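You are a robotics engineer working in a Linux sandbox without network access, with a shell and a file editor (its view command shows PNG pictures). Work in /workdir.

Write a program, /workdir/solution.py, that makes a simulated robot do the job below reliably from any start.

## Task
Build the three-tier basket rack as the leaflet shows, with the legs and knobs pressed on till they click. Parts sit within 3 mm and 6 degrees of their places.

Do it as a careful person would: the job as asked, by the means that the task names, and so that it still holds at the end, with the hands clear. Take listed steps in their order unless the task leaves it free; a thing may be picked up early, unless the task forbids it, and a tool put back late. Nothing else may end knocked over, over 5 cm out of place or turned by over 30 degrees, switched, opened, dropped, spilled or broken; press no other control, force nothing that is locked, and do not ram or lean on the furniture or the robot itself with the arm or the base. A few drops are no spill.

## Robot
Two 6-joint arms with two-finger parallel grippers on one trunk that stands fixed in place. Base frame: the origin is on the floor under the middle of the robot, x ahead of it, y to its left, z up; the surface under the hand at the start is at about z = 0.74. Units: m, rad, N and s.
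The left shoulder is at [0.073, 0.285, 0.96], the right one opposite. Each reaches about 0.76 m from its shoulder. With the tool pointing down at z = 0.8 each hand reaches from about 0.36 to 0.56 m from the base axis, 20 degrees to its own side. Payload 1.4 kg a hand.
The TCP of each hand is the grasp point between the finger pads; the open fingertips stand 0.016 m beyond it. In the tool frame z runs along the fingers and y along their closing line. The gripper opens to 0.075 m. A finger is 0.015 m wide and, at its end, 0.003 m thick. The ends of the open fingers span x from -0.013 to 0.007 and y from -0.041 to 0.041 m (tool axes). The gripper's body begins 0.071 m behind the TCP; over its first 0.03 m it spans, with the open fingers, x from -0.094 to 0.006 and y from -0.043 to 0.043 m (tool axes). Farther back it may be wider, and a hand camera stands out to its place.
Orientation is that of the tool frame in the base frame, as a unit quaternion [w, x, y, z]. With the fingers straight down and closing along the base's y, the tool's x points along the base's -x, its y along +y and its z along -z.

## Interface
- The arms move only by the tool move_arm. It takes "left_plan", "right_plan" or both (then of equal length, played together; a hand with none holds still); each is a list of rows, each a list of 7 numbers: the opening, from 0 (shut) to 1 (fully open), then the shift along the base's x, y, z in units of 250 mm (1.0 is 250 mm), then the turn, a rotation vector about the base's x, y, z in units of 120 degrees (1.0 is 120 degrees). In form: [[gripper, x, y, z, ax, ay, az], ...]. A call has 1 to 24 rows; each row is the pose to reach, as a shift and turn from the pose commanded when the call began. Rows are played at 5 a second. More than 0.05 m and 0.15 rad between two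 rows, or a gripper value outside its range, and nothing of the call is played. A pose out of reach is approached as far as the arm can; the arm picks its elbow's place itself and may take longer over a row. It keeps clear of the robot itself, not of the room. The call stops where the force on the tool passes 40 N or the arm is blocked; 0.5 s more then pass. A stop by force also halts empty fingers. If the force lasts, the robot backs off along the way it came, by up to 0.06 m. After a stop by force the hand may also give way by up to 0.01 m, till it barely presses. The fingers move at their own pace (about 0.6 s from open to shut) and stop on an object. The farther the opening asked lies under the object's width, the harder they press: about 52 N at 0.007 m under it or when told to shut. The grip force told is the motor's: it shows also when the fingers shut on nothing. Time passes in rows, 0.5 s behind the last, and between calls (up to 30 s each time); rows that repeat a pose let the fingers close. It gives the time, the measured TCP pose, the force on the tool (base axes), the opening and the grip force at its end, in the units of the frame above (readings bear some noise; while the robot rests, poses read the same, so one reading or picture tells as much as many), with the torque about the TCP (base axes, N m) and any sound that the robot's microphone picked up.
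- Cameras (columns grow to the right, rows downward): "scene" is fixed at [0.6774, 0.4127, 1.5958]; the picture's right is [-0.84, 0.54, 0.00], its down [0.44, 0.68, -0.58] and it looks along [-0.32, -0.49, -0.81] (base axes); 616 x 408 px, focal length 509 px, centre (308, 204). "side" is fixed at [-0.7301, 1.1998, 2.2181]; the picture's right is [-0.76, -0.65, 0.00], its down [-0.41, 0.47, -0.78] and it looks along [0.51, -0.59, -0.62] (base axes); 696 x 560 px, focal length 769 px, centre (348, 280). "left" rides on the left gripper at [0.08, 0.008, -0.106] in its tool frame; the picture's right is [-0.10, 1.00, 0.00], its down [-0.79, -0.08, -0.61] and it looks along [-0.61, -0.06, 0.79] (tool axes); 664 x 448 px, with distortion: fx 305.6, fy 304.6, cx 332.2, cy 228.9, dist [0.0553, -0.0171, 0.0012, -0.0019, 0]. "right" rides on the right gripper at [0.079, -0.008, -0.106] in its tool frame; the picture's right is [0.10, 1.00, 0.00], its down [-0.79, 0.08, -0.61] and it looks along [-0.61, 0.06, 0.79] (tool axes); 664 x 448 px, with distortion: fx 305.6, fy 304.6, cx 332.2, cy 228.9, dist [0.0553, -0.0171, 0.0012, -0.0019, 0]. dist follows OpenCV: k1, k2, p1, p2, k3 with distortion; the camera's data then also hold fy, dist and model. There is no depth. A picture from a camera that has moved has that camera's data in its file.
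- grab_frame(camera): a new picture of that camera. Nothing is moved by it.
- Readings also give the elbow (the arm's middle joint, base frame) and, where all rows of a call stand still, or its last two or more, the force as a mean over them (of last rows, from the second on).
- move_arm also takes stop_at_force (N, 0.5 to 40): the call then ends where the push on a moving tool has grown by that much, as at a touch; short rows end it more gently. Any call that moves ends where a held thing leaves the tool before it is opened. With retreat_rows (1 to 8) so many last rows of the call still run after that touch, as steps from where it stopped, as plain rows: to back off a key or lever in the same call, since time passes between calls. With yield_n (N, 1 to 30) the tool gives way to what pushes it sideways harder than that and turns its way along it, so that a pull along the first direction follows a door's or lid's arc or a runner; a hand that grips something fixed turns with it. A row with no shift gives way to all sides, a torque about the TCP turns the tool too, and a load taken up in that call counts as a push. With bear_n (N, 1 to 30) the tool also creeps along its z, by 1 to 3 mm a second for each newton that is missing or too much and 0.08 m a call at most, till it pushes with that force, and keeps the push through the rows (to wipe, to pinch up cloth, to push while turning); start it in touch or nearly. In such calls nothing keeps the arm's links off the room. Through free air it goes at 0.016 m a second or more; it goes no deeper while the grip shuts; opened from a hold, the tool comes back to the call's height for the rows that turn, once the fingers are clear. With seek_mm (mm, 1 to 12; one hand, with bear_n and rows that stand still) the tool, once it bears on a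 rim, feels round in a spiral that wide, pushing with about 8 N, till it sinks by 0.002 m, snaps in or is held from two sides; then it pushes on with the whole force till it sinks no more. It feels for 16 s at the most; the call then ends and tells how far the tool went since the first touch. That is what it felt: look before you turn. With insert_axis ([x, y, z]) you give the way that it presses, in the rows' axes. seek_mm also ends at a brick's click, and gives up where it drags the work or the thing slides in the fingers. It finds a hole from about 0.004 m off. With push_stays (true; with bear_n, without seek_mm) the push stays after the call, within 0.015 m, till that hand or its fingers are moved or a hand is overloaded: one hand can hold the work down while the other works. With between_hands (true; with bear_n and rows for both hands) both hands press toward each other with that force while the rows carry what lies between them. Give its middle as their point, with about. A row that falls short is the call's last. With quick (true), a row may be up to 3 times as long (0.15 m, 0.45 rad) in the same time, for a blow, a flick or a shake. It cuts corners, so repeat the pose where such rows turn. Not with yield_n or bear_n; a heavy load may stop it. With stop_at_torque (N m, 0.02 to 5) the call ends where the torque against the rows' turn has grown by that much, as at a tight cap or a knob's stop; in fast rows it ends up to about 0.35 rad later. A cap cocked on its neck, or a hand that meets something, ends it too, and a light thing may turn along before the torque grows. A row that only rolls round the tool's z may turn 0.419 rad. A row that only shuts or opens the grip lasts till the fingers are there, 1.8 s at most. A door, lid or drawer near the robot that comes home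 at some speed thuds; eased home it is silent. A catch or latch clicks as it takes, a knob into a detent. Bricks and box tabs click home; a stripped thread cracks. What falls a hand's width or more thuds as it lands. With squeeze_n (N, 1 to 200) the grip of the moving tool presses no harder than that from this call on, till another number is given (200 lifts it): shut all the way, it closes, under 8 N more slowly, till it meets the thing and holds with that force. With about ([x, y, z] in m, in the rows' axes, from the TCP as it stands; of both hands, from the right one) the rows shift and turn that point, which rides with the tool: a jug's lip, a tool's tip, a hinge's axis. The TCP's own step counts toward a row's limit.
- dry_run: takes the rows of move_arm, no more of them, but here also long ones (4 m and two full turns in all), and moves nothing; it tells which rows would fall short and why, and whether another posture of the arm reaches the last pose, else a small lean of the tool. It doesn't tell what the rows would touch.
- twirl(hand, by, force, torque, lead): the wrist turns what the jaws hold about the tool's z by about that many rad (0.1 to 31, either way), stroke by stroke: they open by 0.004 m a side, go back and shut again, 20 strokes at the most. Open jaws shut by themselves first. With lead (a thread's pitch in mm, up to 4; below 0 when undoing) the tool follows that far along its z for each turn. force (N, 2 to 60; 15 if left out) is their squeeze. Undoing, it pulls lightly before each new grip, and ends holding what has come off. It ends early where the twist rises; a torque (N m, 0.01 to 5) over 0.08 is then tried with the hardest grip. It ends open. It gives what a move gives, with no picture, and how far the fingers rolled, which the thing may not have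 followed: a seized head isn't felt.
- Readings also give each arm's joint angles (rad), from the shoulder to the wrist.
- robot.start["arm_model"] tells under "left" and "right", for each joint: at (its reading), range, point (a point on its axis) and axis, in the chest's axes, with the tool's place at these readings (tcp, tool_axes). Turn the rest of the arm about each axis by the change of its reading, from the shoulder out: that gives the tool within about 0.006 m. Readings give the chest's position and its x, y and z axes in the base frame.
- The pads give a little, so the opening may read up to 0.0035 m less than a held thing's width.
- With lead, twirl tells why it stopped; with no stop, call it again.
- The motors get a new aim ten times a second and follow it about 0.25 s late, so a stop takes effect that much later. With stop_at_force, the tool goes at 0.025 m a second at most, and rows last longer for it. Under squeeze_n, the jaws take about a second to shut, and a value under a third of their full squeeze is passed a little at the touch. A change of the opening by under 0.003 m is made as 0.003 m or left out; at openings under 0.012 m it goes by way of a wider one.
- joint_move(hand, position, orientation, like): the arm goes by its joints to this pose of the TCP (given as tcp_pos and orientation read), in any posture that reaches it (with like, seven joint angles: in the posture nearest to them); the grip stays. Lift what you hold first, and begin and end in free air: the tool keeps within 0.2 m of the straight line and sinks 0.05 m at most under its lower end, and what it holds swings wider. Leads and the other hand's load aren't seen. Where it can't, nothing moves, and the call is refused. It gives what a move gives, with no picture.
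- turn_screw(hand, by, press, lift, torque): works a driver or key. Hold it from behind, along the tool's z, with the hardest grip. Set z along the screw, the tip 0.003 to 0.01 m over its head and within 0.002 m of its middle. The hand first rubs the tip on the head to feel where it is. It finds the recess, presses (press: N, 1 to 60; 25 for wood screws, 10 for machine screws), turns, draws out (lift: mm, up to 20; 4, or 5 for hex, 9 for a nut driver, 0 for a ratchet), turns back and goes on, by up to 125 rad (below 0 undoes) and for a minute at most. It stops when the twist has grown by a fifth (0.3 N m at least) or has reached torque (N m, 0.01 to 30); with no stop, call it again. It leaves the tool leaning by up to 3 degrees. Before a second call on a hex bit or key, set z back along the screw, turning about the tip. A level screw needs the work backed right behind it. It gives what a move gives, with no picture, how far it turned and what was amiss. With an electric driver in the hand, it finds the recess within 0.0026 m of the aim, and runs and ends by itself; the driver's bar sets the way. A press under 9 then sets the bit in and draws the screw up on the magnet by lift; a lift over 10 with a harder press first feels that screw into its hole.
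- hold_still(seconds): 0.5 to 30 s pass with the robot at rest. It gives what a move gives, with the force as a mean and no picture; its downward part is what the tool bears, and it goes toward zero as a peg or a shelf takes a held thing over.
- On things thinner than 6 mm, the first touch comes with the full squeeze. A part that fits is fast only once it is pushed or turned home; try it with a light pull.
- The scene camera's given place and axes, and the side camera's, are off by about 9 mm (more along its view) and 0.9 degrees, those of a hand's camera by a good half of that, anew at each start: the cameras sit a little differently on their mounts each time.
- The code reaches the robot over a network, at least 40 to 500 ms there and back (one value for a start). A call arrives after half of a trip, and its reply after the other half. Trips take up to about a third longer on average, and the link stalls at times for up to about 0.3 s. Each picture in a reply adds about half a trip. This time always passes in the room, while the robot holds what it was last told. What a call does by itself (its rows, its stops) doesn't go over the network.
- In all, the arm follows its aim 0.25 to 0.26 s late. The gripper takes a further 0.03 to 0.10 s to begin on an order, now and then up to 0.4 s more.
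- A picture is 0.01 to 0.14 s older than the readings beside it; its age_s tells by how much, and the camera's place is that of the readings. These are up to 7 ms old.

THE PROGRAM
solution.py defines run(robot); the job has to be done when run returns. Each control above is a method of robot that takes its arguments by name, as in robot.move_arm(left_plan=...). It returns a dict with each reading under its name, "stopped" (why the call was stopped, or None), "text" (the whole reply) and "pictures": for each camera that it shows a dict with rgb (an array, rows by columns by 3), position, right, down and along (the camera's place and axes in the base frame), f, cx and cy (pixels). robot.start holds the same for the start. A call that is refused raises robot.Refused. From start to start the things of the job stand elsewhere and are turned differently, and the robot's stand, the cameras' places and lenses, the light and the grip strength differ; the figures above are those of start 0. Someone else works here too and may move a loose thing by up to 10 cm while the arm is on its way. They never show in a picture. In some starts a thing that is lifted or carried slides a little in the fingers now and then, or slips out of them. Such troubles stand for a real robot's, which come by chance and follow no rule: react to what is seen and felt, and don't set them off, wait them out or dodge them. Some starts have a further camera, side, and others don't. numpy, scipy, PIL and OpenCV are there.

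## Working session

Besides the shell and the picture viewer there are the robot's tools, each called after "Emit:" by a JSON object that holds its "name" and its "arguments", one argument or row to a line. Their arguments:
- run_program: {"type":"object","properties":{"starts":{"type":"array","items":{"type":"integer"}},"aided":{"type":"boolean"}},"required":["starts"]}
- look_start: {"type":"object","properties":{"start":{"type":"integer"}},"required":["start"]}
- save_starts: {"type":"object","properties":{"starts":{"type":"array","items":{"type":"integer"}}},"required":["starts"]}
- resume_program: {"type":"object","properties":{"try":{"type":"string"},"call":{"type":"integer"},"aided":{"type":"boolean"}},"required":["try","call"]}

Start 0 reads:
time: 0.0
left_tcp_pos: [0.2758, -0.007, 0.991]
left_orientation: [0.01, 0.002, 1.0, -0.005]
left_force: [-1.1, 0.3, -0.5]
left_wrist_torque: [-0.02, -0.01, 0.01]
left_grip_width: 0.075
left_finger_force: 0.0
left_joint angles: [0.873, 0.51, 0.0, 1.134, 1.477, 1.58, 0.869]
left_elbow: [0.156, 0.1859, 1.19]
right_tcp_pos: [0.2962, -0.2601, 0.9635]
right_orientation: [0.003, 0.0, 1.0, 0.005]
right_force: [-0.7, -0.2, -0.6]
right_wrist_torque: [-0.03, -0.01, 0.0]
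right_grip_width: 0.075
right_finger_force: 0.1
right_joint angles: [0.136, 0.038, 0.0, 1.852, 1.246, 1.56, 0.136]
right_elbow: [0.09, -0.296, 1.224]
chest position: [-0.0001, -0.0, 0.96]
chest axes: [[1.0, 0.0, 0.0], [0.0, 1.0, 0.0], [0.0, 0.0, 1.0]]
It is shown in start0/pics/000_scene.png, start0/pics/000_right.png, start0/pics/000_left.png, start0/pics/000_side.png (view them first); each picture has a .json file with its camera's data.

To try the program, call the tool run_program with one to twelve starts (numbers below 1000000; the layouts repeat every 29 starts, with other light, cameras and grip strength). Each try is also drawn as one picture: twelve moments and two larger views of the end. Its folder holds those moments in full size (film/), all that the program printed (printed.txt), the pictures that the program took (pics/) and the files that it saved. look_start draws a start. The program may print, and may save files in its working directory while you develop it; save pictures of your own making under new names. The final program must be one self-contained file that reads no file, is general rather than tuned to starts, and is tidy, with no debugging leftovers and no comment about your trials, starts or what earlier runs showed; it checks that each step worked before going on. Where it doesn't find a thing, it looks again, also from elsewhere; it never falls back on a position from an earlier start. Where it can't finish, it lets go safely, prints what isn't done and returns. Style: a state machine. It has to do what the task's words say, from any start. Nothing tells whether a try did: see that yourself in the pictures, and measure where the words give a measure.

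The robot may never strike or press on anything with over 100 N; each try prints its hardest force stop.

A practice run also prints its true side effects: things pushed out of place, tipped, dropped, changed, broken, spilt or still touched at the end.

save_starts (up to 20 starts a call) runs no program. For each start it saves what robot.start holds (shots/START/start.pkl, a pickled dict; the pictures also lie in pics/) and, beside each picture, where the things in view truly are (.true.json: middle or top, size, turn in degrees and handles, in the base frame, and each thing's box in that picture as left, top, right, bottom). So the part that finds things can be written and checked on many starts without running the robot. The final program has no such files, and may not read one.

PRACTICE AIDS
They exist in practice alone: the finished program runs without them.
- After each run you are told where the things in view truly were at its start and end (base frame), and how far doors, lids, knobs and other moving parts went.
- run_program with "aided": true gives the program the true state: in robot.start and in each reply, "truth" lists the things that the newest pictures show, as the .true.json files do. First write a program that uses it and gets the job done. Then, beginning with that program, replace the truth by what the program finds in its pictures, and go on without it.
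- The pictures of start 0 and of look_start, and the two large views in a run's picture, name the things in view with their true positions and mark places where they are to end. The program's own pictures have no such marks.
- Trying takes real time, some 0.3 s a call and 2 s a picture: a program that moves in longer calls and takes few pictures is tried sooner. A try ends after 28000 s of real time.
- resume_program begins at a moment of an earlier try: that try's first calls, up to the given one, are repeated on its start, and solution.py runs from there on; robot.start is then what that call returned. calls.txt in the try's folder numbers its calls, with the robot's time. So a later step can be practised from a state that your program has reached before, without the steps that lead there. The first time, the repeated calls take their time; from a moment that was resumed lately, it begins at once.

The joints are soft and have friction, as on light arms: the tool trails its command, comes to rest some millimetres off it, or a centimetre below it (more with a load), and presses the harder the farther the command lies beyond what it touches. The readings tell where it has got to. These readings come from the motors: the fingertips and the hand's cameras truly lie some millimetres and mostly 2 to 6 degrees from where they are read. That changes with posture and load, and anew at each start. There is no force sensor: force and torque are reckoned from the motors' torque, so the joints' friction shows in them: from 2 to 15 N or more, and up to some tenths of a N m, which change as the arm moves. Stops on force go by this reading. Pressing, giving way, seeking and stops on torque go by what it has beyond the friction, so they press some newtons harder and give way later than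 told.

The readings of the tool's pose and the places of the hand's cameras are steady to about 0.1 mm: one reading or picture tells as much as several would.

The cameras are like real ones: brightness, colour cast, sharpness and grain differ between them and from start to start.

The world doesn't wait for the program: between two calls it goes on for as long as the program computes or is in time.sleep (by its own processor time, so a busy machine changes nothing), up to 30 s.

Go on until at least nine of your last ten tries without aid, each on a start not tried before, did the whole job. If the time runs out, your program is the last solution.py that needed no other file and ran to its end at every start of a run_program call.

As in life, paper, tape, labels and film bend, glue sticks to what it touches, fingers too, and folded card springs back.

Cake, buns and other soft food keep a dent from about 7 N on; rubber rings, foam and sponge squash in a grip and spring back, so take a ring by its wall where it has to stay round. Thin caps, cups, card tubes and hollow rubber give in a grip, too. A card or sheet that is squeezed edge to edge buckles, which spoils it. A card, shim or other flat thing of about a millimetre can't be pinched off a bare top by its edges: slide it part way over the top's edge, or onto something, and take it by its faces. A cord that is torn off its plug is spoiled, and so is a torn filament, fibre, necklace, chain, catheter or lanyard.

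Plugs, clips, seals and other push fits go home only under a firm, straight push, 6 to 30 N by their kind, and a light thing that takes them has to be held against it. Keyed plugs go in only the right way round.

```bash
cd /workdir; ls -laR . | head -60; cat start0/pics/*.json | head -150; nproc; free -g; python3 -V; pip list 2>/dev/null
```

```text
.:
total 16
drwxr-xr-x  4 agent agent 4096 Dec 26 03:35 .
drwxr-xr-x 22 root  root  4096 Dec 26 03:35 ..
drwxr-xr-x  2 agent agent 4096 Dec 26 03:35 pics
drwxr-xr-x  3 agent agent 4096 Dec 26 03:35 start0

./pics:
total 8
drwxr-xr-x 2 agent agent 4096 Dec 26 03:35 .
drwxr-xr-x 4 agent agent 4096 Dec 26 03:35 ..

./start0:
total 12
drwxr-xr-x 3 agent agent 4096 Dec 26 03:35 .
drwxr-xr-x 4 agent agent 4096 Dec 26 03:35 ..
drwxr-xr-x 2 agent agent 4096 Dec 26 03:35 pics

./start0/pics:
total 1768
drwxr-xr-x 2 agent agent   4096 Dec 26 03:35 .
drwxr-xr-x 3 agent agent   4096 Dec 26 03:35 ..
-rw-r--r-- 1 agent agent    278 Jan  1  1970 000_left.json
-rw-r--r-- 1 agent agent 389975 Jan  1  1970 000_left.png
-rw-r--r-- 1 agent agent    277 Jan  1  1970 000_right.json
-rw-r--r-- 1 agent agent 396121 Jan  1  1970 000_right.png
-rw-r--r-- 1 agent agent    196 Jan  1  1970 000_scene.json
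-rw-r--r-- 1 agent agent 391156 Jan  1  1970 000_scene.png
-rw-r--r-- 1 agent agent    199 Jan  1  1970 000_side.json
-rw-r--r-- 1 agent agent 601899 Jan  1  1970 000_side.png
{"position": [0.1931, 0.002, 1.0945], "right": [0.1014, 0.9948, -0.0075], "down": [0.7744, -0.0742, 0.6284], "along": [0.6245, -0.0695, -0.7779], "f": 305.6, "cx": 332.2, "cy": 228.9, "fy": 304.6, "dist": [0.0553, -0.0171, 0.0012, -0.0019, 0], "model": "radial", "age_s": 0.032}{"position": [0.2159, -0.2694, 1.0691], "right": [-0.0986, 0.9951, 0.0103], "down": [0.7835, 0.0712, 0.6174], "along": [0.6136, 0.069, -0.7866], "f": 305.6, "cx": 332.2, "cy": 228.9, "fy": 304.6, "dist": [0.0553, -0.0171, 0.0012, -0.0019, 0], "model": "radial", "age_s": 0.033}{"position": [0.6774, 0.4127, 1.5958], "right": [-0.8397, 0.543, 0.0], "down": [0.442, 0.6837, -0.5807], "along": [-0.3153, -0.4876, -0.8141], "f": 508.6, "cx": 308.0, "cy": 204.0, "age_s": 0.087}{"position": [-0.7301, 1.1998, 2.2181], "right": [-0.7593, -0.6507, 0.0], "down": [-0.4064, 0.4743, -0.7809], "along": [0.5082, -0.593, -0.6246], "f": 769.3, "cx": 348.0, "cy": 280.0, "age_s": 0.075}2
               total        used        free      shared  buff/cache   available
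Mem:               3           0           3           0           0           3
Swap:              0           0           0
Python 3.13.15
```

View /workdir/start0/pics/000_scene.png

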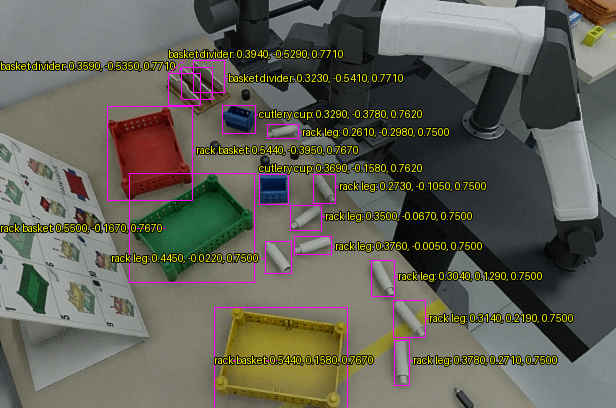

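View /workdir/start0/pics/000_right.png

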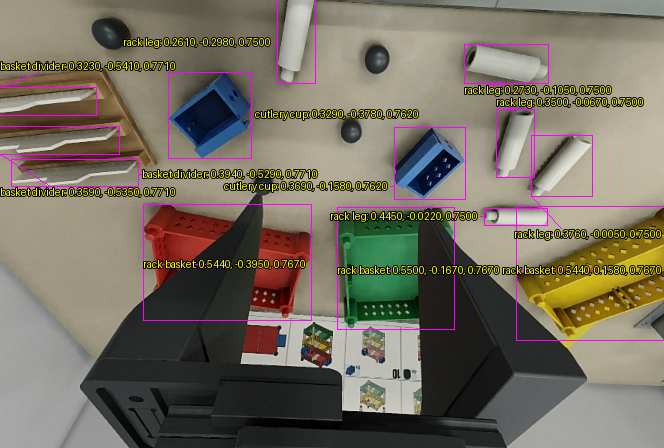

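View /workdir/start0/pics/000_left.png

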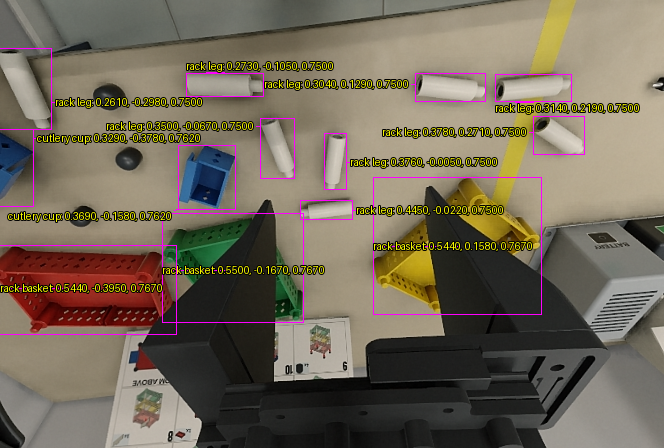

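View /workdir/start0/pics/000_side.png

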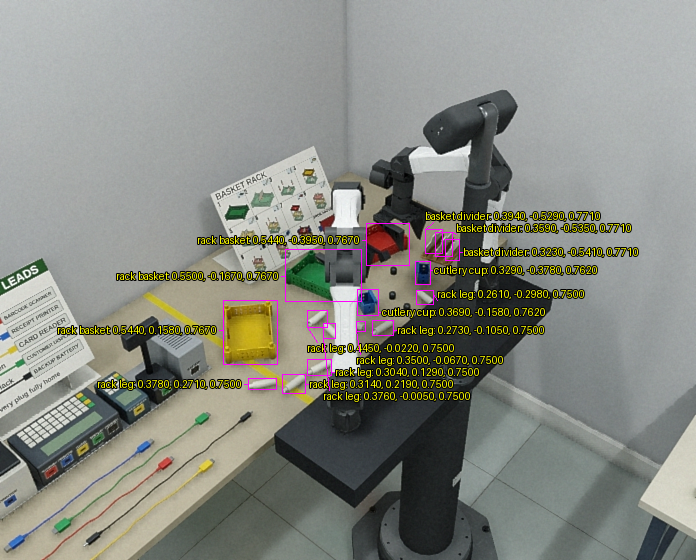

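Emit:
{"name": "save_starts", "arguments": {
  "starts": [0,1,2,3,4,5,6,7,8,9,10,11,12,13,14,15,16,17,18,19]
}}

```text
shots/0: start.pkl, pics/000_scene.true.json, pics/000_right.true.json, pics/000_left.true.json, pics/000_side.true.json
shots/1: start.pkl, pics/000_scene.true.json, pics/000_right.true.json, pics/000_left.true.json, pics/000_side.true.json
shots/2: start.pkl, pics/000_scene.true.json, pics/000_right.true.json, pics/000_left.true.json, pics/000_side.true.json
shots/3: start.pkl, pics/000_scene.true.json, pics/000_right.true.json, pics/000_left.true.json, pics/000_side.true.json
shots/4: start.pkl, pics/000_scene.true.json, pics/000_right.true.json, pics/000_left.true.json, pics/000_side.true.json
shots/5: start.pkl, pics/000_scene.true.json, pics/000_right.true.json, pics/000_left.true.json, pics/000_side.true.json
shots/6: start.pkl, pics/000_scene.true.json, pics/000_right.true.json, pics/000_left.true.json, pics/000_side.true.json
shots/7: start.pkl, pics/000_scene.true.json, pics/000_right.true.json, pics/000_left.true.json, pics/000_side.true.json
shots/8: start.pkl, pics/000_scene.true.json, pics/000_right.true.json, pics/000_left.true.json, pics/000_side.true.json
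shots/9: start.pkl, pics/000_scene.true.json, pics/000_right.true.json, pics/000_left.true.json, pics/000_side.true.json
shots/10: start.pkl, pics/000_scene.true.json, pics/000_right.true.json, pics/000_left.true.json, pics/000_side.true.json
shots/11: start.pkl, pics/000_scene.true.json, pics/000_right.true.json, pics/000_left.true.json, pics/000_side.true.json
shots/12: start.pkl, pics/000_scene.true.json, pics/000_right.true.json, pics/000_left.true.json, pics/000_side.true.json
shots/13: start.pkl, pics/000_scene.true.json, pics/000_right.true.json, pics/000_left.true.json, pics/000_side.true.json
shots/14: start.pkl, pics/000_scene.true.json, pics/000_right.true.json, pics/000_left.true.json, pics/000_side.true.json
shots/15: start.pkl, pics/000_scene.true.json, pics/000_right.true.json, pics/000_left.true.json, pics/000_side.true.json
shots/16: start.pkl, pics/000_scene.true.json, pics/000_right.true.json, pics/000_left.true.json, pics/000_side.true.json
shots/17: start.pkl, pics/000_scene.true.json, pics/000_right.true.json, pics/000_left.true.json, pics/000_side.true.json
shots/18: start.pkl, pics/000_scene.true.json, pics/000_right.true.json, pics/000_left.true.json, pics/000_side.true.json
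shots/19: start.pkl, pics/000_scene.true.json, pics/000_right.true.json, pics/000_left.true.json, pics/000_side.true.json
```

Emit:
{"name": "save_starts", "arguments": {
  "starts": [20,21,22,23,24,25,26,27,28]
}}

```text
shots/20: start.pkl, pics/000_scene.true.json, pics/000_right.true.json, pics/000_left.true.json, pics/000_side.true.json
shots/21: start.pkl, pics/000_scene.true.json, pics/000_right.true.json, pics/000_left.true.json, pics/000_side.true.json
shots/22: start.pkl, pics/000_scene.true.json, pics/000_right.true.json, pics/000_left.true.json, pics/000_side.true.json
shots/23: start.pkl, pics/000_scene.true.json, pics/000_right.true.json, pics/000_left.true.json, pics/000_side.true.json
shots/24: start.pkl, pics/000_scene.true.json, pics/000_right.true.json, pics/000_left.true.json, pics/000_side.true.json
shots/25: start.pkl, pics/000_scene.true.json, pics/000_right.true.json, pics/000_left.true.json, pics/000_side.true.json
shots/26: start.pkl, pics/000_scene.true.json, pics/000_right.true.json, pics/000_left.true.json, pics/000_side.true.json
shots/27: start.pkl, pics/000_scene.true.json, pics/000_right.true.json, pics/000_left.true.json, pics/000_side.true.json
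shots/28: start.pkl, pics/000_scene.true.json, pics/000_right.true.json, pics/000_left.true.json, pics/000_side.true.json
```

```bash
cd /workdir; mkdir -p tmp; cat > mont.py <<'E'
import sys, numpy as np, cv2
def mont(files, out, cols, scale=1.0):
    ims=[cv2.imread(f) if isinstance(f,str) else f for f in files]
    ims=[cv2.resize(i,None,fx=scale,fy=scale,interpolation=cv2.INTER_AREA if scale<1 else cv2.INTER_CUBIC) for i in ims]
    h=max(i.shape[0] for i in ims); w=max(i.shape[1] for i in ims)
    rows=(len(ims)+cols-1)//cols
    M=np.zeros((rows*h,cols*w,3),np.uint8)
    for k,i in enumerate(ims):
        M[k//cols*h:k//cols*h+i.shape[0],k%cols*w:k%cols*w+i.shape[1]]=i
    cv2.imwrite(out,M)
if __name__=='__main__':
    mont(sys.argv[4:],sys.argv[1],int(sys.argv[2]),float(sys.argv[3]))
E
python3 mont.py tmp/a.png 3 1 shots/{0,1,2,3,4,5,6,7,8}/pics/000_scene.png
python3 -c "
import cv2
i=cv2.imread('shots/0/pics/000_side.png')[130:290,200:350]
cv2.imwrite('tmp/b.png',cv2.resize(i,None,fx=6,fy=6,interpolation=cv2.INTER_CUBIC))"
```

```text
(no output)
```

View /workdir/tmp/a.png

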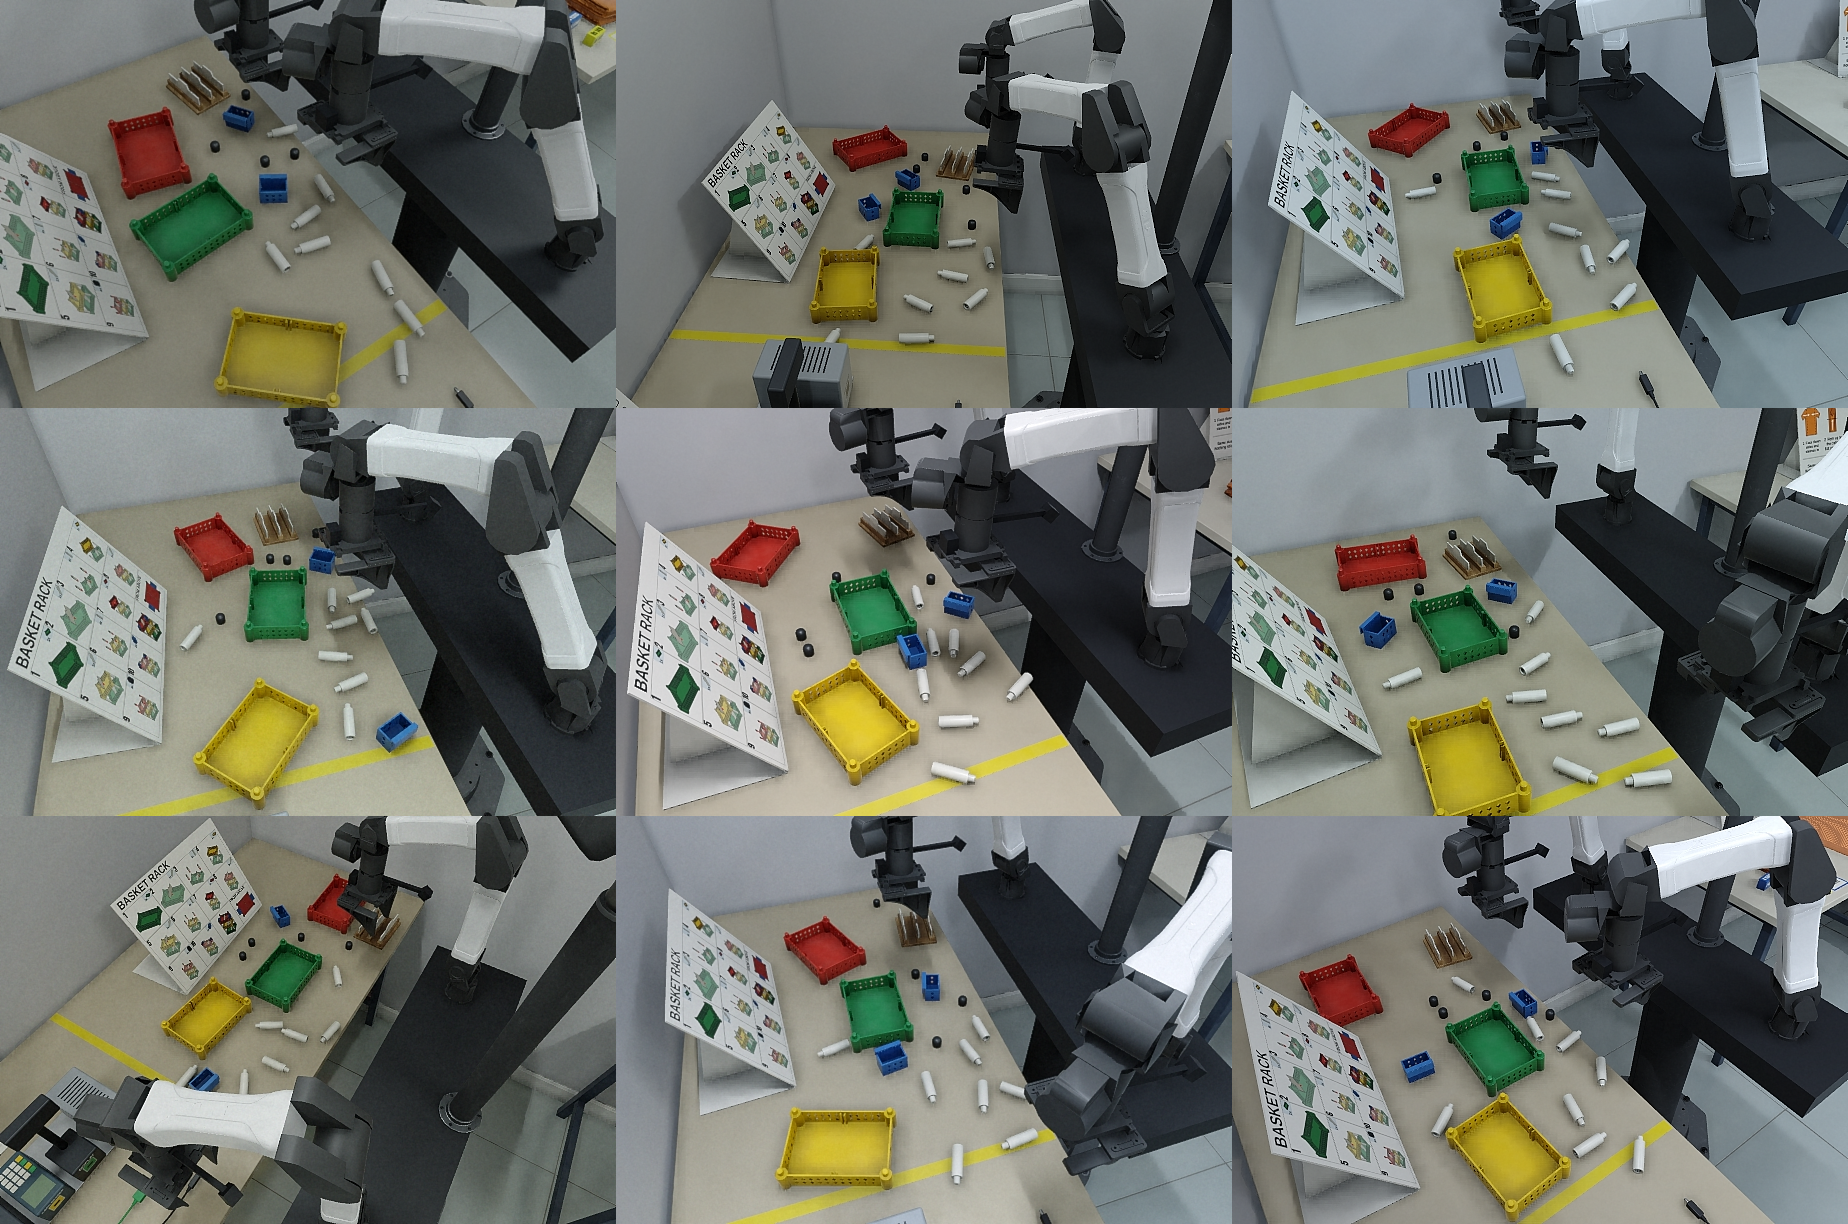

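View /workdir/tmp/b.png

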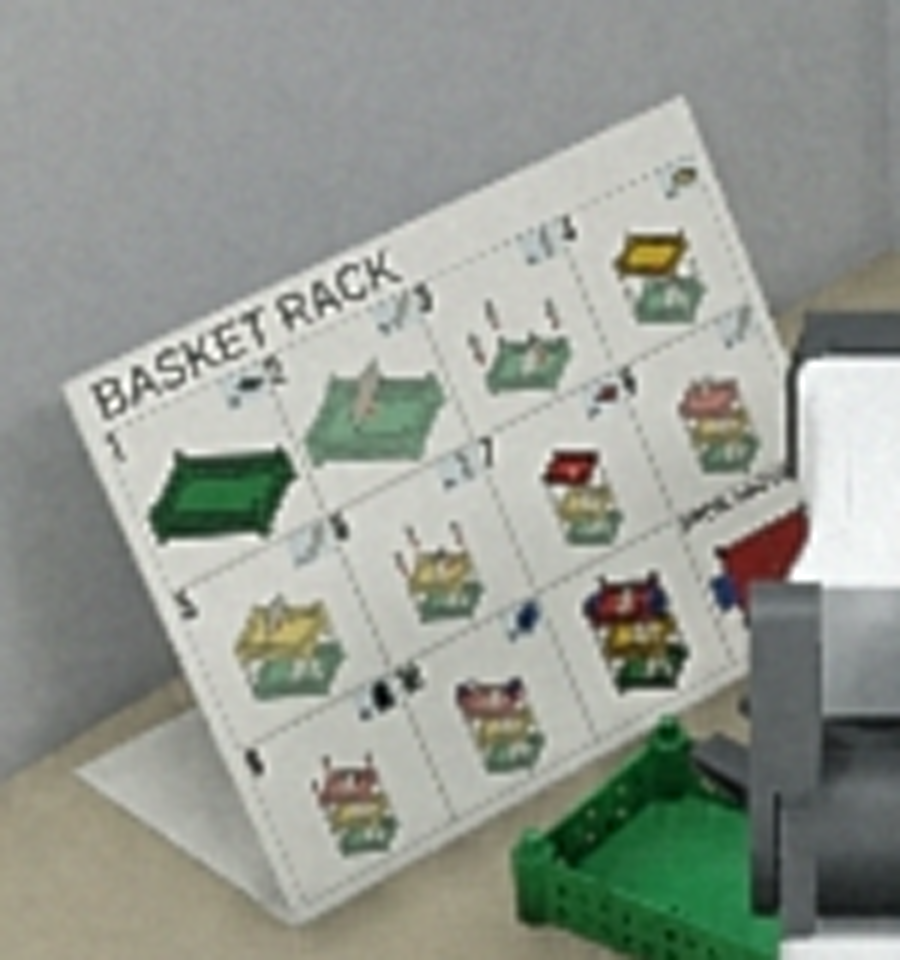

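```bash
cd /workdir; python3 mont.py tmp/a.png 4 0.8 shots/{9,10,11,12,13,14,15,16,17,18,19,20,21,22,23,24,25,26,27,28}/pics/000_scene.png
python3 - <<'E'
import json,pickle,glob
for s in range(29):
    T={}
    for f in glob.glob(f'shots/{s}/pics/*.true.json'):
        for t in json.load(open(f))['things']:
            T[(t['name'],tuple(t['centre']))]=t
    st=pickle.load(open(f'shots/{s}/start.pkl','rb'))
    from collections import Counter
    print(s,dict(Counter(k[0] for k in T)), st['left_tcp_pos'],st['right_tcp_pos'], st['pictures']['scene']['position'], round(st['pictures']['scene']['f']), st['pictures']['left']['f'], st['pictures']['left']['rgb'].shape)
    print('   ',[(t['centre'],t['yaw']) for k,t in T.items() if k[0]=='rack basket'], set(tuple(t['size']) for t in T.values()))
E
```

```text
0 {'rack basket': 3, 'basket divider': 3, 'cutlery cup': 2, 'rack leg': 8} [0.2758, -0.007, 0.991] [0.2962, -0.2601, 0.9635] [0.6774 0.4127 1.5958] 509 305.6 (448, 664, 3)
    [([0.55, -0.167, 0.767], 7.0), ([0.544, 0.158, 0.767], 138.0), ([0.544, -0.395, 0.767], -102.0)] {(0.202, 0.142, 0.054), (0.121, 0.003, 0.046), (0.02, 0.02, 0.072), (0.058, 0.043, 0.045)}
1 {'rack basket': 3, 'basket divider': 3, 'cutlery cup': 2, 'rack leg': 8} [0.276, 0.0029, 0.9641] [0.2642, -0.3447, 0.9617] [0.3824 0.9929 1.6171] 560 305.6 (448, 664, 3)
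    [([0.508, -0.19, 0.767], -91.0), ([0.638, 0.073, 0.767], 96.0), ([0.682, -0.556, 0.767], -145.0)] {(0.202, 0.142, 0.054), (0.121, 0.003, 0.046), (0.02, 0.02, 0.072), (0.058, 0.043, 0.045)}
2 {'rack basket': 3, 'basket divider': 3, 'cutlery cup': 2, 'rack leg': 8} [0.3153, 0.1087, 0.9647] [0.2472, -0.4758, 0.9979] [0.5985 0.8509 1.4276] 474 305.6 (448, 664, 3)
    [([0.457, -0.136, 0.767], 88.0), ([0.512, 0.221, 0.767], 94.0), ([0.643, -0.442, 0.767], 49.0)] {(0.202, 0.142, 0.054), (0.121, 0.003, 0.046), (0.02, 0.02, 0.072), (0.058, 0.043, 0.045)}
3 {'rack basket': 3, 'basket divider': 3, 'cutlery cup': 2, 'rack leg': 8} [0.2715, -0.0294, 0.9665] [0.2713, -0.332, 1.0339] [0.5589 0.5906 1.5182] 467 305.6 (448, 664, 3)
    [([0.439, -0.182, 0.767], 77.0), ([0.546, 0.152, 0.767], -136.0), ([0.557, -0.438, 0.767], -71.0)] {(0.202, 0.142, 0.054), (0.121, 0.003, 0.046), (0.02, 0.02, 0.072), (0.058, 0.043, 0.045)}
4 {'rack basket': 3, 'basket divider': 3, 'cutlery cup': 2, 'rack leg': 8} [0.3088, 0.1251, 0.9629] [0.3403, -0.2036, 0.9633] [0.6702 0.7179 1.4941] 504 305.6 (448, 664, 3)
    [([0.46, -0.1, 0.767], -90.0), ([0.573, 0.165, 0.767], -72.0), ([0.663, -0.413, 0.767], 54.0)] {(0.202, 0.142, 0.054), (0.121, 0.003, 0.046), (0.02, 0.02, 0.072), (0.058, 0.043, 0.045)}
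5 {'rack basket': 3, 'basket divider': 3, 'cutlery cup': 2, 'rack leg': 8} [0.2947, 0.4055, 0.9606] [0.2914, -0.2648, 0.9959] [0.7437 0.7147 1.428 ] 538 305.6 (448, 664, 3)
    [([0.518, -0.16, 0.767], -87.0), ([0.611, 0.179, 0.767], -92.0), ([0.612, -0.483, 0.767], 175.0)] {(0.202, 0.142, 0.054), (0.121, 0.003, 0.046), (0.02, 0.02, 0.072), (0.058, 0.043, 0.045)}
6 {'rack basket': 3, 'basket divider': 3, 'cutlery cup': 2, 'rack leg': 8} [0.3041, 0.3888, 0.9603] [0.3025, -0.3245, 0.9623] [0.075  0.4496 1.6851] 428 305.6 (448, 664, 3)
    [([0.51, -0.2, 0.767], -90.0), ([0.607, 0.028, 0.767], -96.0), ([0.514, -0.548, 0.767], 91.0)] {(0.202, 0.142, 0.054), (0.121, 0.003, 0.046), (0.02, 0.02, 0.072), (0.058, 0.043, 0.045)}
7 {'rack basket': 3, 'basket divider': 3, 'cutlery cup': 2, 'rack leg': 8} [0.2792, 0.4378, 0.9614] [0.3528, -0.176, 0.9637] [0.5933 0.6631 1.5276] 454 305.6 (448, 664, 3)
    [([0.495, -0.077, 0.767], -92.0), ([0.635, 0.245, 0.767], -18.0), ([0.576, -0.34, 0.767], -68.0)] {(0.202, 0.142, 0.054), (0.121, 0.003, 0.046), (0.02, 0.02, 0.072), (0.058, 0.043, 0.045)}
8 {'rack basket': 3, 'basket divider': 3, 'cutlery cup': 2, 'rack leg': 8} [0.3169, 0.1028, 0.9647] [0.3629, -0.231, 0.9638] [0.8505 0.5578 1.5644] 490 305.6 (448, 664, 3)
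    [([0.519, -0.078, 0.767], 89.0), ([0.636, 0.155, 0.767], -85.0), ([0.731, -0.453, 0.767], 88.0)] {(0.202, 0.142, 0.054), (0.121, 0.003, 0.046), (0.02, 0.02, 0.072), (0.058, 0.043, 0.045)}
9 {'rack basket': 3, 'basket divider': 3, 'cutlery cup': 2, 'rack leg': 8} [0.3256, 0.086, 0.9641] [0.3368, -0.2111, 0.9639] [0.0041 1.061  1.6526] 560 305.6 (448, 664, 3)
    [([0.606, -0.154, 0.767], -179.0), ([0.576, 0.146, 0.767], -103.0), ([0.613, -0.397, 0.767], 121.0)] {(0.202, 0.142, 0.054), (0.121, 0.003, 0.046), (0.02, 0.02, 0.072), (0.058, 0.043, 0.045)}
10 {'rack basket': 3, 'basket divider': 3, 'cutlery cup': 2, 'rack leg': 8} [0.3696, 0.2072, 0.9639] [0.3502, -0.1817, 0.9628] [0.8206 0.5102 1.7245] 536 305.6 (448, 664, 3)
    [([0.527, -0.052, 0.767], -89.0), ([0.48, 0.409, 0.767], 93.0), ([0.644, -0.328, 0.767], 86.0)] {(0.202, 0.142, 0.054), (0.121, 0.003, 0.046), (0.02, 0.02, 0.072), (0.058, 0.043, 0.045)}
11 {'rack basket': 3, 'basket divider': 3, 'cutlery cup': 2, 'rack leg': 8} [0.3021, 0.3959, 0.9608] [0.3206, -0.229, 1.0066] [0.7632 0.6248 1.5853] 521 305.6 (448, 664, 3)
    [([0.664, -0.159, 0.767], 7.0), ([0.665, 0.178, 0.767], -93.0), ([0.66, -0.409, 0.767], -106.0)] {(0.202, 0.142, 0.054), (0.121, 0.003, 0.046), (0.02, 0.02, 0.072), (0.058, 0.043, 0.045)}
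12 {'rack basket': 3, 'basket divider': 3, 'cutlery cup': 2, 'rack leg': 8} [0.3143, 0.3469, 0.962] [0.2496, -0.3029, 0.9873] [0.6673 0.667  1.3833] 423 305.6 (448, 664, 3)
    [([0.516, -0.242, 0.767], 3.0), ([0.523, 0.096, 0.767], -101.0), ([0.549, -0.47, 0.767], -3.0)] {(0.202, 0.142, 0.054), (0.121, 0.003, 0.046), (0.02, 0.02, 0.072), (0.058, 0.043, 0.045)}
13 {'rack basket': 3, 'basket divider': 3, 'cutlery cup': 2, 'rack leg': 8} [0.2723, 0.04, 0.9644] [0.2907, -0.2665, 0.9632] [0.8298 0.4358 1.5728] 458 305.6 (448, 664, 3)
    [([0.511, -0.173, 0.767], -97.0), ([0.631, 0.151, 0.767], -93.0), ([0.578, -0.49, 0.767], 93.0)] {(0.202, 0.142, 0.054), (0.121, 0.003, 0.046), (0.02, 0.02, 0.072), (0.058, 0.043, 0.045)}
14 {'rack basket': 3, 'basket divider': 3, 'cutlery cup': 2, 'rack leg': 8} [0.2999, 0.396, 0.9596] [0.2916, -0.2655, 1.0037] [0.5701 0.7451 1.4602] 495 305.6 (448, 664, 3)
    [([0.56, -0.2, 0.767], -90.0), ([0.619, 0.193, 0.767], -95.0), ([0.706, -0.472, 0.767], -91.0)] {(0.202, 0.142, 0.054), (0.121, 0.003, 0.046), (0.02, 0.02, 0.072), (0.058, 0.043, 0.045)}
15 {'rack basket': 3, 'basket divider': 3, 'cutlery cup': 2, 'rack leg': 8} [0.3013, 0.3908, 0.9618] [0.2813, -0.2796, 1.0079] [0.0662 0.3285 1.781 ] 414 305.6 (448, 664, 3)
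    [([0.528, -0.235, 0.767], 130.0), ([0.649, 0.125, 0.767], 11.0), ([0.644, -0.552, 0.767], -107.0)] {(0.202, 0.142, 0.054), (0.121, 0.003, 0.046), (0.02, 0.02, 0.072), (0.058, 0.043, 0.045)}
16 {'rack basket': 3, 'basket divider': 3, 'cutlery cup': 2, 'rack leg': 8} [0.269, 0.0629, 1.0144] [0.3155, -0.2394, 0.9631] [-0.026  1.03   1.596] 560 305.6 (448, 664, 3)
    [([0.506, -0.058, 0.767], -173.0), ([0.679, 0.209, 0.767], 76.0), ([0.598, -0.449, 0.767], -93.0)] {(0.202, 0.142, 0.054), (0.121, 0.003, 0.046), (0.02, 0.02, 0.072), (0.058, 0.043, 0.045)}
17 {'rack basket': 3, 'basket divider': 3, 'cutlery cup': 2, 'rack leg': 8} [0.3209, 0.0885, 0.9652] [0.3004, -0.147, 0.9639] [0.9399 0.5952 1.6575] 475 305.6 (448, 664, 3)
    [([0.661, -0.063, 0.767], 92.0), ([0.685, 0.174, 0.767], -178.0), ([0.752, -0.393, 0.767], -129.0)] {(0.202, 0.142, 0.054), (0.121, 0.003, 0.046), (0.02, 0.02, 0.072), (0.058, 0.043, 0.045)}
18 {'rack basket': 3, 'basket divider': 3, 'cutlery cup': 2, 'rack leg': 8} [0.2923, 0.4081, 0.9634] [0.3117, -0.2424, 0.963] [0.8708 0.6029 1.5052] 489 305.6 (448, 664, 3)
    [([0.51, -0.1, 0.767], -90.0), ([0.627, 0.252, 0.767], -64.0), ([0.596, -0.426, 0.767], -103.0)] {(0.202, 0.142, 0.054), (0.121, 0.003, 0.046), (0.02, 0.02, 0.072), (0.058, 0.043, 0.045)}
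19 {'rack basket': 3, 'basket divider': 3, 'cutlery cup': 2, 'rack leg': 8} [0.34, 0.2063, 0.964] [0.2642, -0.0709, 0.9914] [0.82  0.645 1.438] 507 305.6 (448, 664, 3)
    [([0.423, 0.06, 0.767], 92.0), ([0.601, 0.344, 0.767], 2.0), ([0.598, -0.237, 0.767], 99.0)] {(0.202, 0.142, 0.054), (0.121, 0.003, 0.046), (0.02, 0.02, 0.072), (0.058, 0.043, 0.045)}
20 {'rack basket': 3, 'basket divider': 3, 'cutlery cup': 2, 'rack leg': 8} [0.2909, 0.1624, 1.0172] [0.2587, -0.0857, 1.0182] [0.764  0.5136 1.7328] 478 305.6 (448, 664, 3)
    [([0.51, 0.0, 0.767], -90.0), ([0.601, 0.239, 0.767], -74.0), ([0.634, -0.287, 0.767], 92.0)] {(0.202, 0.142, 0.054), (0.121, 0.003, 0.046), (0.02, 0.02, 0.072), (0.058, 0.043, 0.045)}
21 {'rack basket': 3, 'basket divider': 3, 'cutlery cup': 2, 'rack leg': 8} [0.3036, 0.144, 0.9639] [0.3454, -0.195, 0.9641] [0.6087 0.7739 1.4125] 446 305.6 (448, 664, 3)
    [([0.607, -0.016, 0.767], 11.0), ([0.638, 0.261, 0.767], 64.0), ([0.621, -0.387, 0.767], 21.0)] {(0.202, 0.142, 0.054), (0.121, 0.003, 0.046), (0.02, 0.02, 0.072), (0.058, 0.043, 0.045)}
22 {'rack basket': 3, 'basket divider': 3, 'cutlery cup': 2, 'rack leg': 8} [0.323, 0.2269, 0.9639] [0.2791, -0.4349, 0.9609] [0.7258 0.9328 1.9592] 556 305.6 (448, 664, 3)
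    [([0.588, -0.005, 0.767], -84.0), ([0.587, 0.245, 0.767], 161.0), ([0.618, -0.384, 0.767], 140.0)] {(0.202, 0.142, 0.054), (0.121, 0.003, 0.046), (0.02, 0.02, 0.072), (0.058, 0.043, 0.045)}
23 {'rack basket': 3, 'basket divider': 3, 'cutlery cup': 2, 'rack leg': 8} [0.3214, 0.0894, 0.9639] [0.3233, -0.2262, 0.9638] [0.803  0.8432 1.8033] 560 305.6 (448, 664, 3)
    [([0.559, -0.059, 0.767], 178.0), ([0.576, 0.244, 0.767], 174.0), ([0.617, -0.369, 0.767], 107.0)] {(0.202, 0.142, 0.054), (0.121, 0.003, 0.046), (0.02, 0.02, 0.072), (0.058, 0.043, 0.045)}
24 {'rack basket': 3, 'basket divider': 3, 'cutlery cup': 2, 'rack leg': 8} [0.302, 0.1388, 1.0083] [0.2547, -0.4704, 1.0169] [-0.0517  0.9412  1.767 ] 560 305.6 (448, 664, 3)
    [([0.607, -0.115, 0.767], 162.0), ([0.635, 0.23, 0.767], 79.0), ([0.751, -0.337, 0.767], -14.0)] {(0.202, 0.142, 0.054), (0.121, 0.003, 0.046), (0.02, 0.02, 0.072), (0.058, 0.043, 0.045)}
25 {'rack basket': 3, 'basket divider': 3, 'cutlery cup': 2, 'rack leg': 8} [0.2853, 0.4342, 0.9628] [0.3318, -0.2189, 0.9638] [0.655  0.7064 1.5137] 426 305.6 (448, 664, 3)
    [([0.571, -0.061, 0.767], -88.0), ([0.575, 0.245, 0.767], -90.0), ([0.61, -0.374, 0.767], -86.0)] {(0.202, 0.142, 0.054), (0.121, 0.003, 0.046), (0.02, 0.02, 0.072), (0.058, 0.043, 0.045)}
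26 {'rack basket': 3, 'basket divider': 3, 'cutlery cup': 2, 'rack leg': 8} [0.3086, 0.1338, 0.9875] [0.3433, -0.1935, 0.964] [0.6548 0.8599 1.9282] 560 305.6 (448, 664, 3)
    [([0.572, -0.112, 0.767], -168.0), ([0.534, 0.239, 0.767], -141.0), ([0.651, -0.425, 0.767], 34.0)] {(0.202, 0.142, 0.054), (0.121, 0.003, 0.046), (0.02, 0.02, 0.072), (0.058, 0.043, 0.045)}
27 {'rack basket': 3, 'basket divider': 3, 'cutlery cup': 2, 'rack leg': 8} [0.3046, 0.1314, 1.0151] [0.3149, -0.1105, 0.9645] [0.092  1.0731 1.6335] 560 305.6 (448, 664, 3)
    [([0.638, -0.081, 0.767], -6.0), ([0.699, 0.272, 0.767], 91.0), ([0.634, -0.265, 0.767], -10.0)] {(0.202, 0.142, 0.054), (0.121, 0.003, 0.046), (0.02, 0.02, 0.072), (0.058, 0.043, 0.045)}
28 {'rack basket': 3, 'basket divider': 3, 'cutlery cup': 2, 'rack leg': 8} [0.2604, 0.0777, 1.0229] [0.3426, -0.1952, 0.963] [0.6015 0.4109 1.732 ] 411 305.6 (448, 664, 3)
    [([0.51, -0.15, 0.767], -90.0), ([0.615, 0.07, 0.767], -95.0), ([0.66, -0.519, 0.767], 154.0)] {(0.202, 0.142, 0.054), (0.121, 0.003, 0.046), (0.02, 0.02, 0.072), (0.058, 0.043, 0.045)}
```

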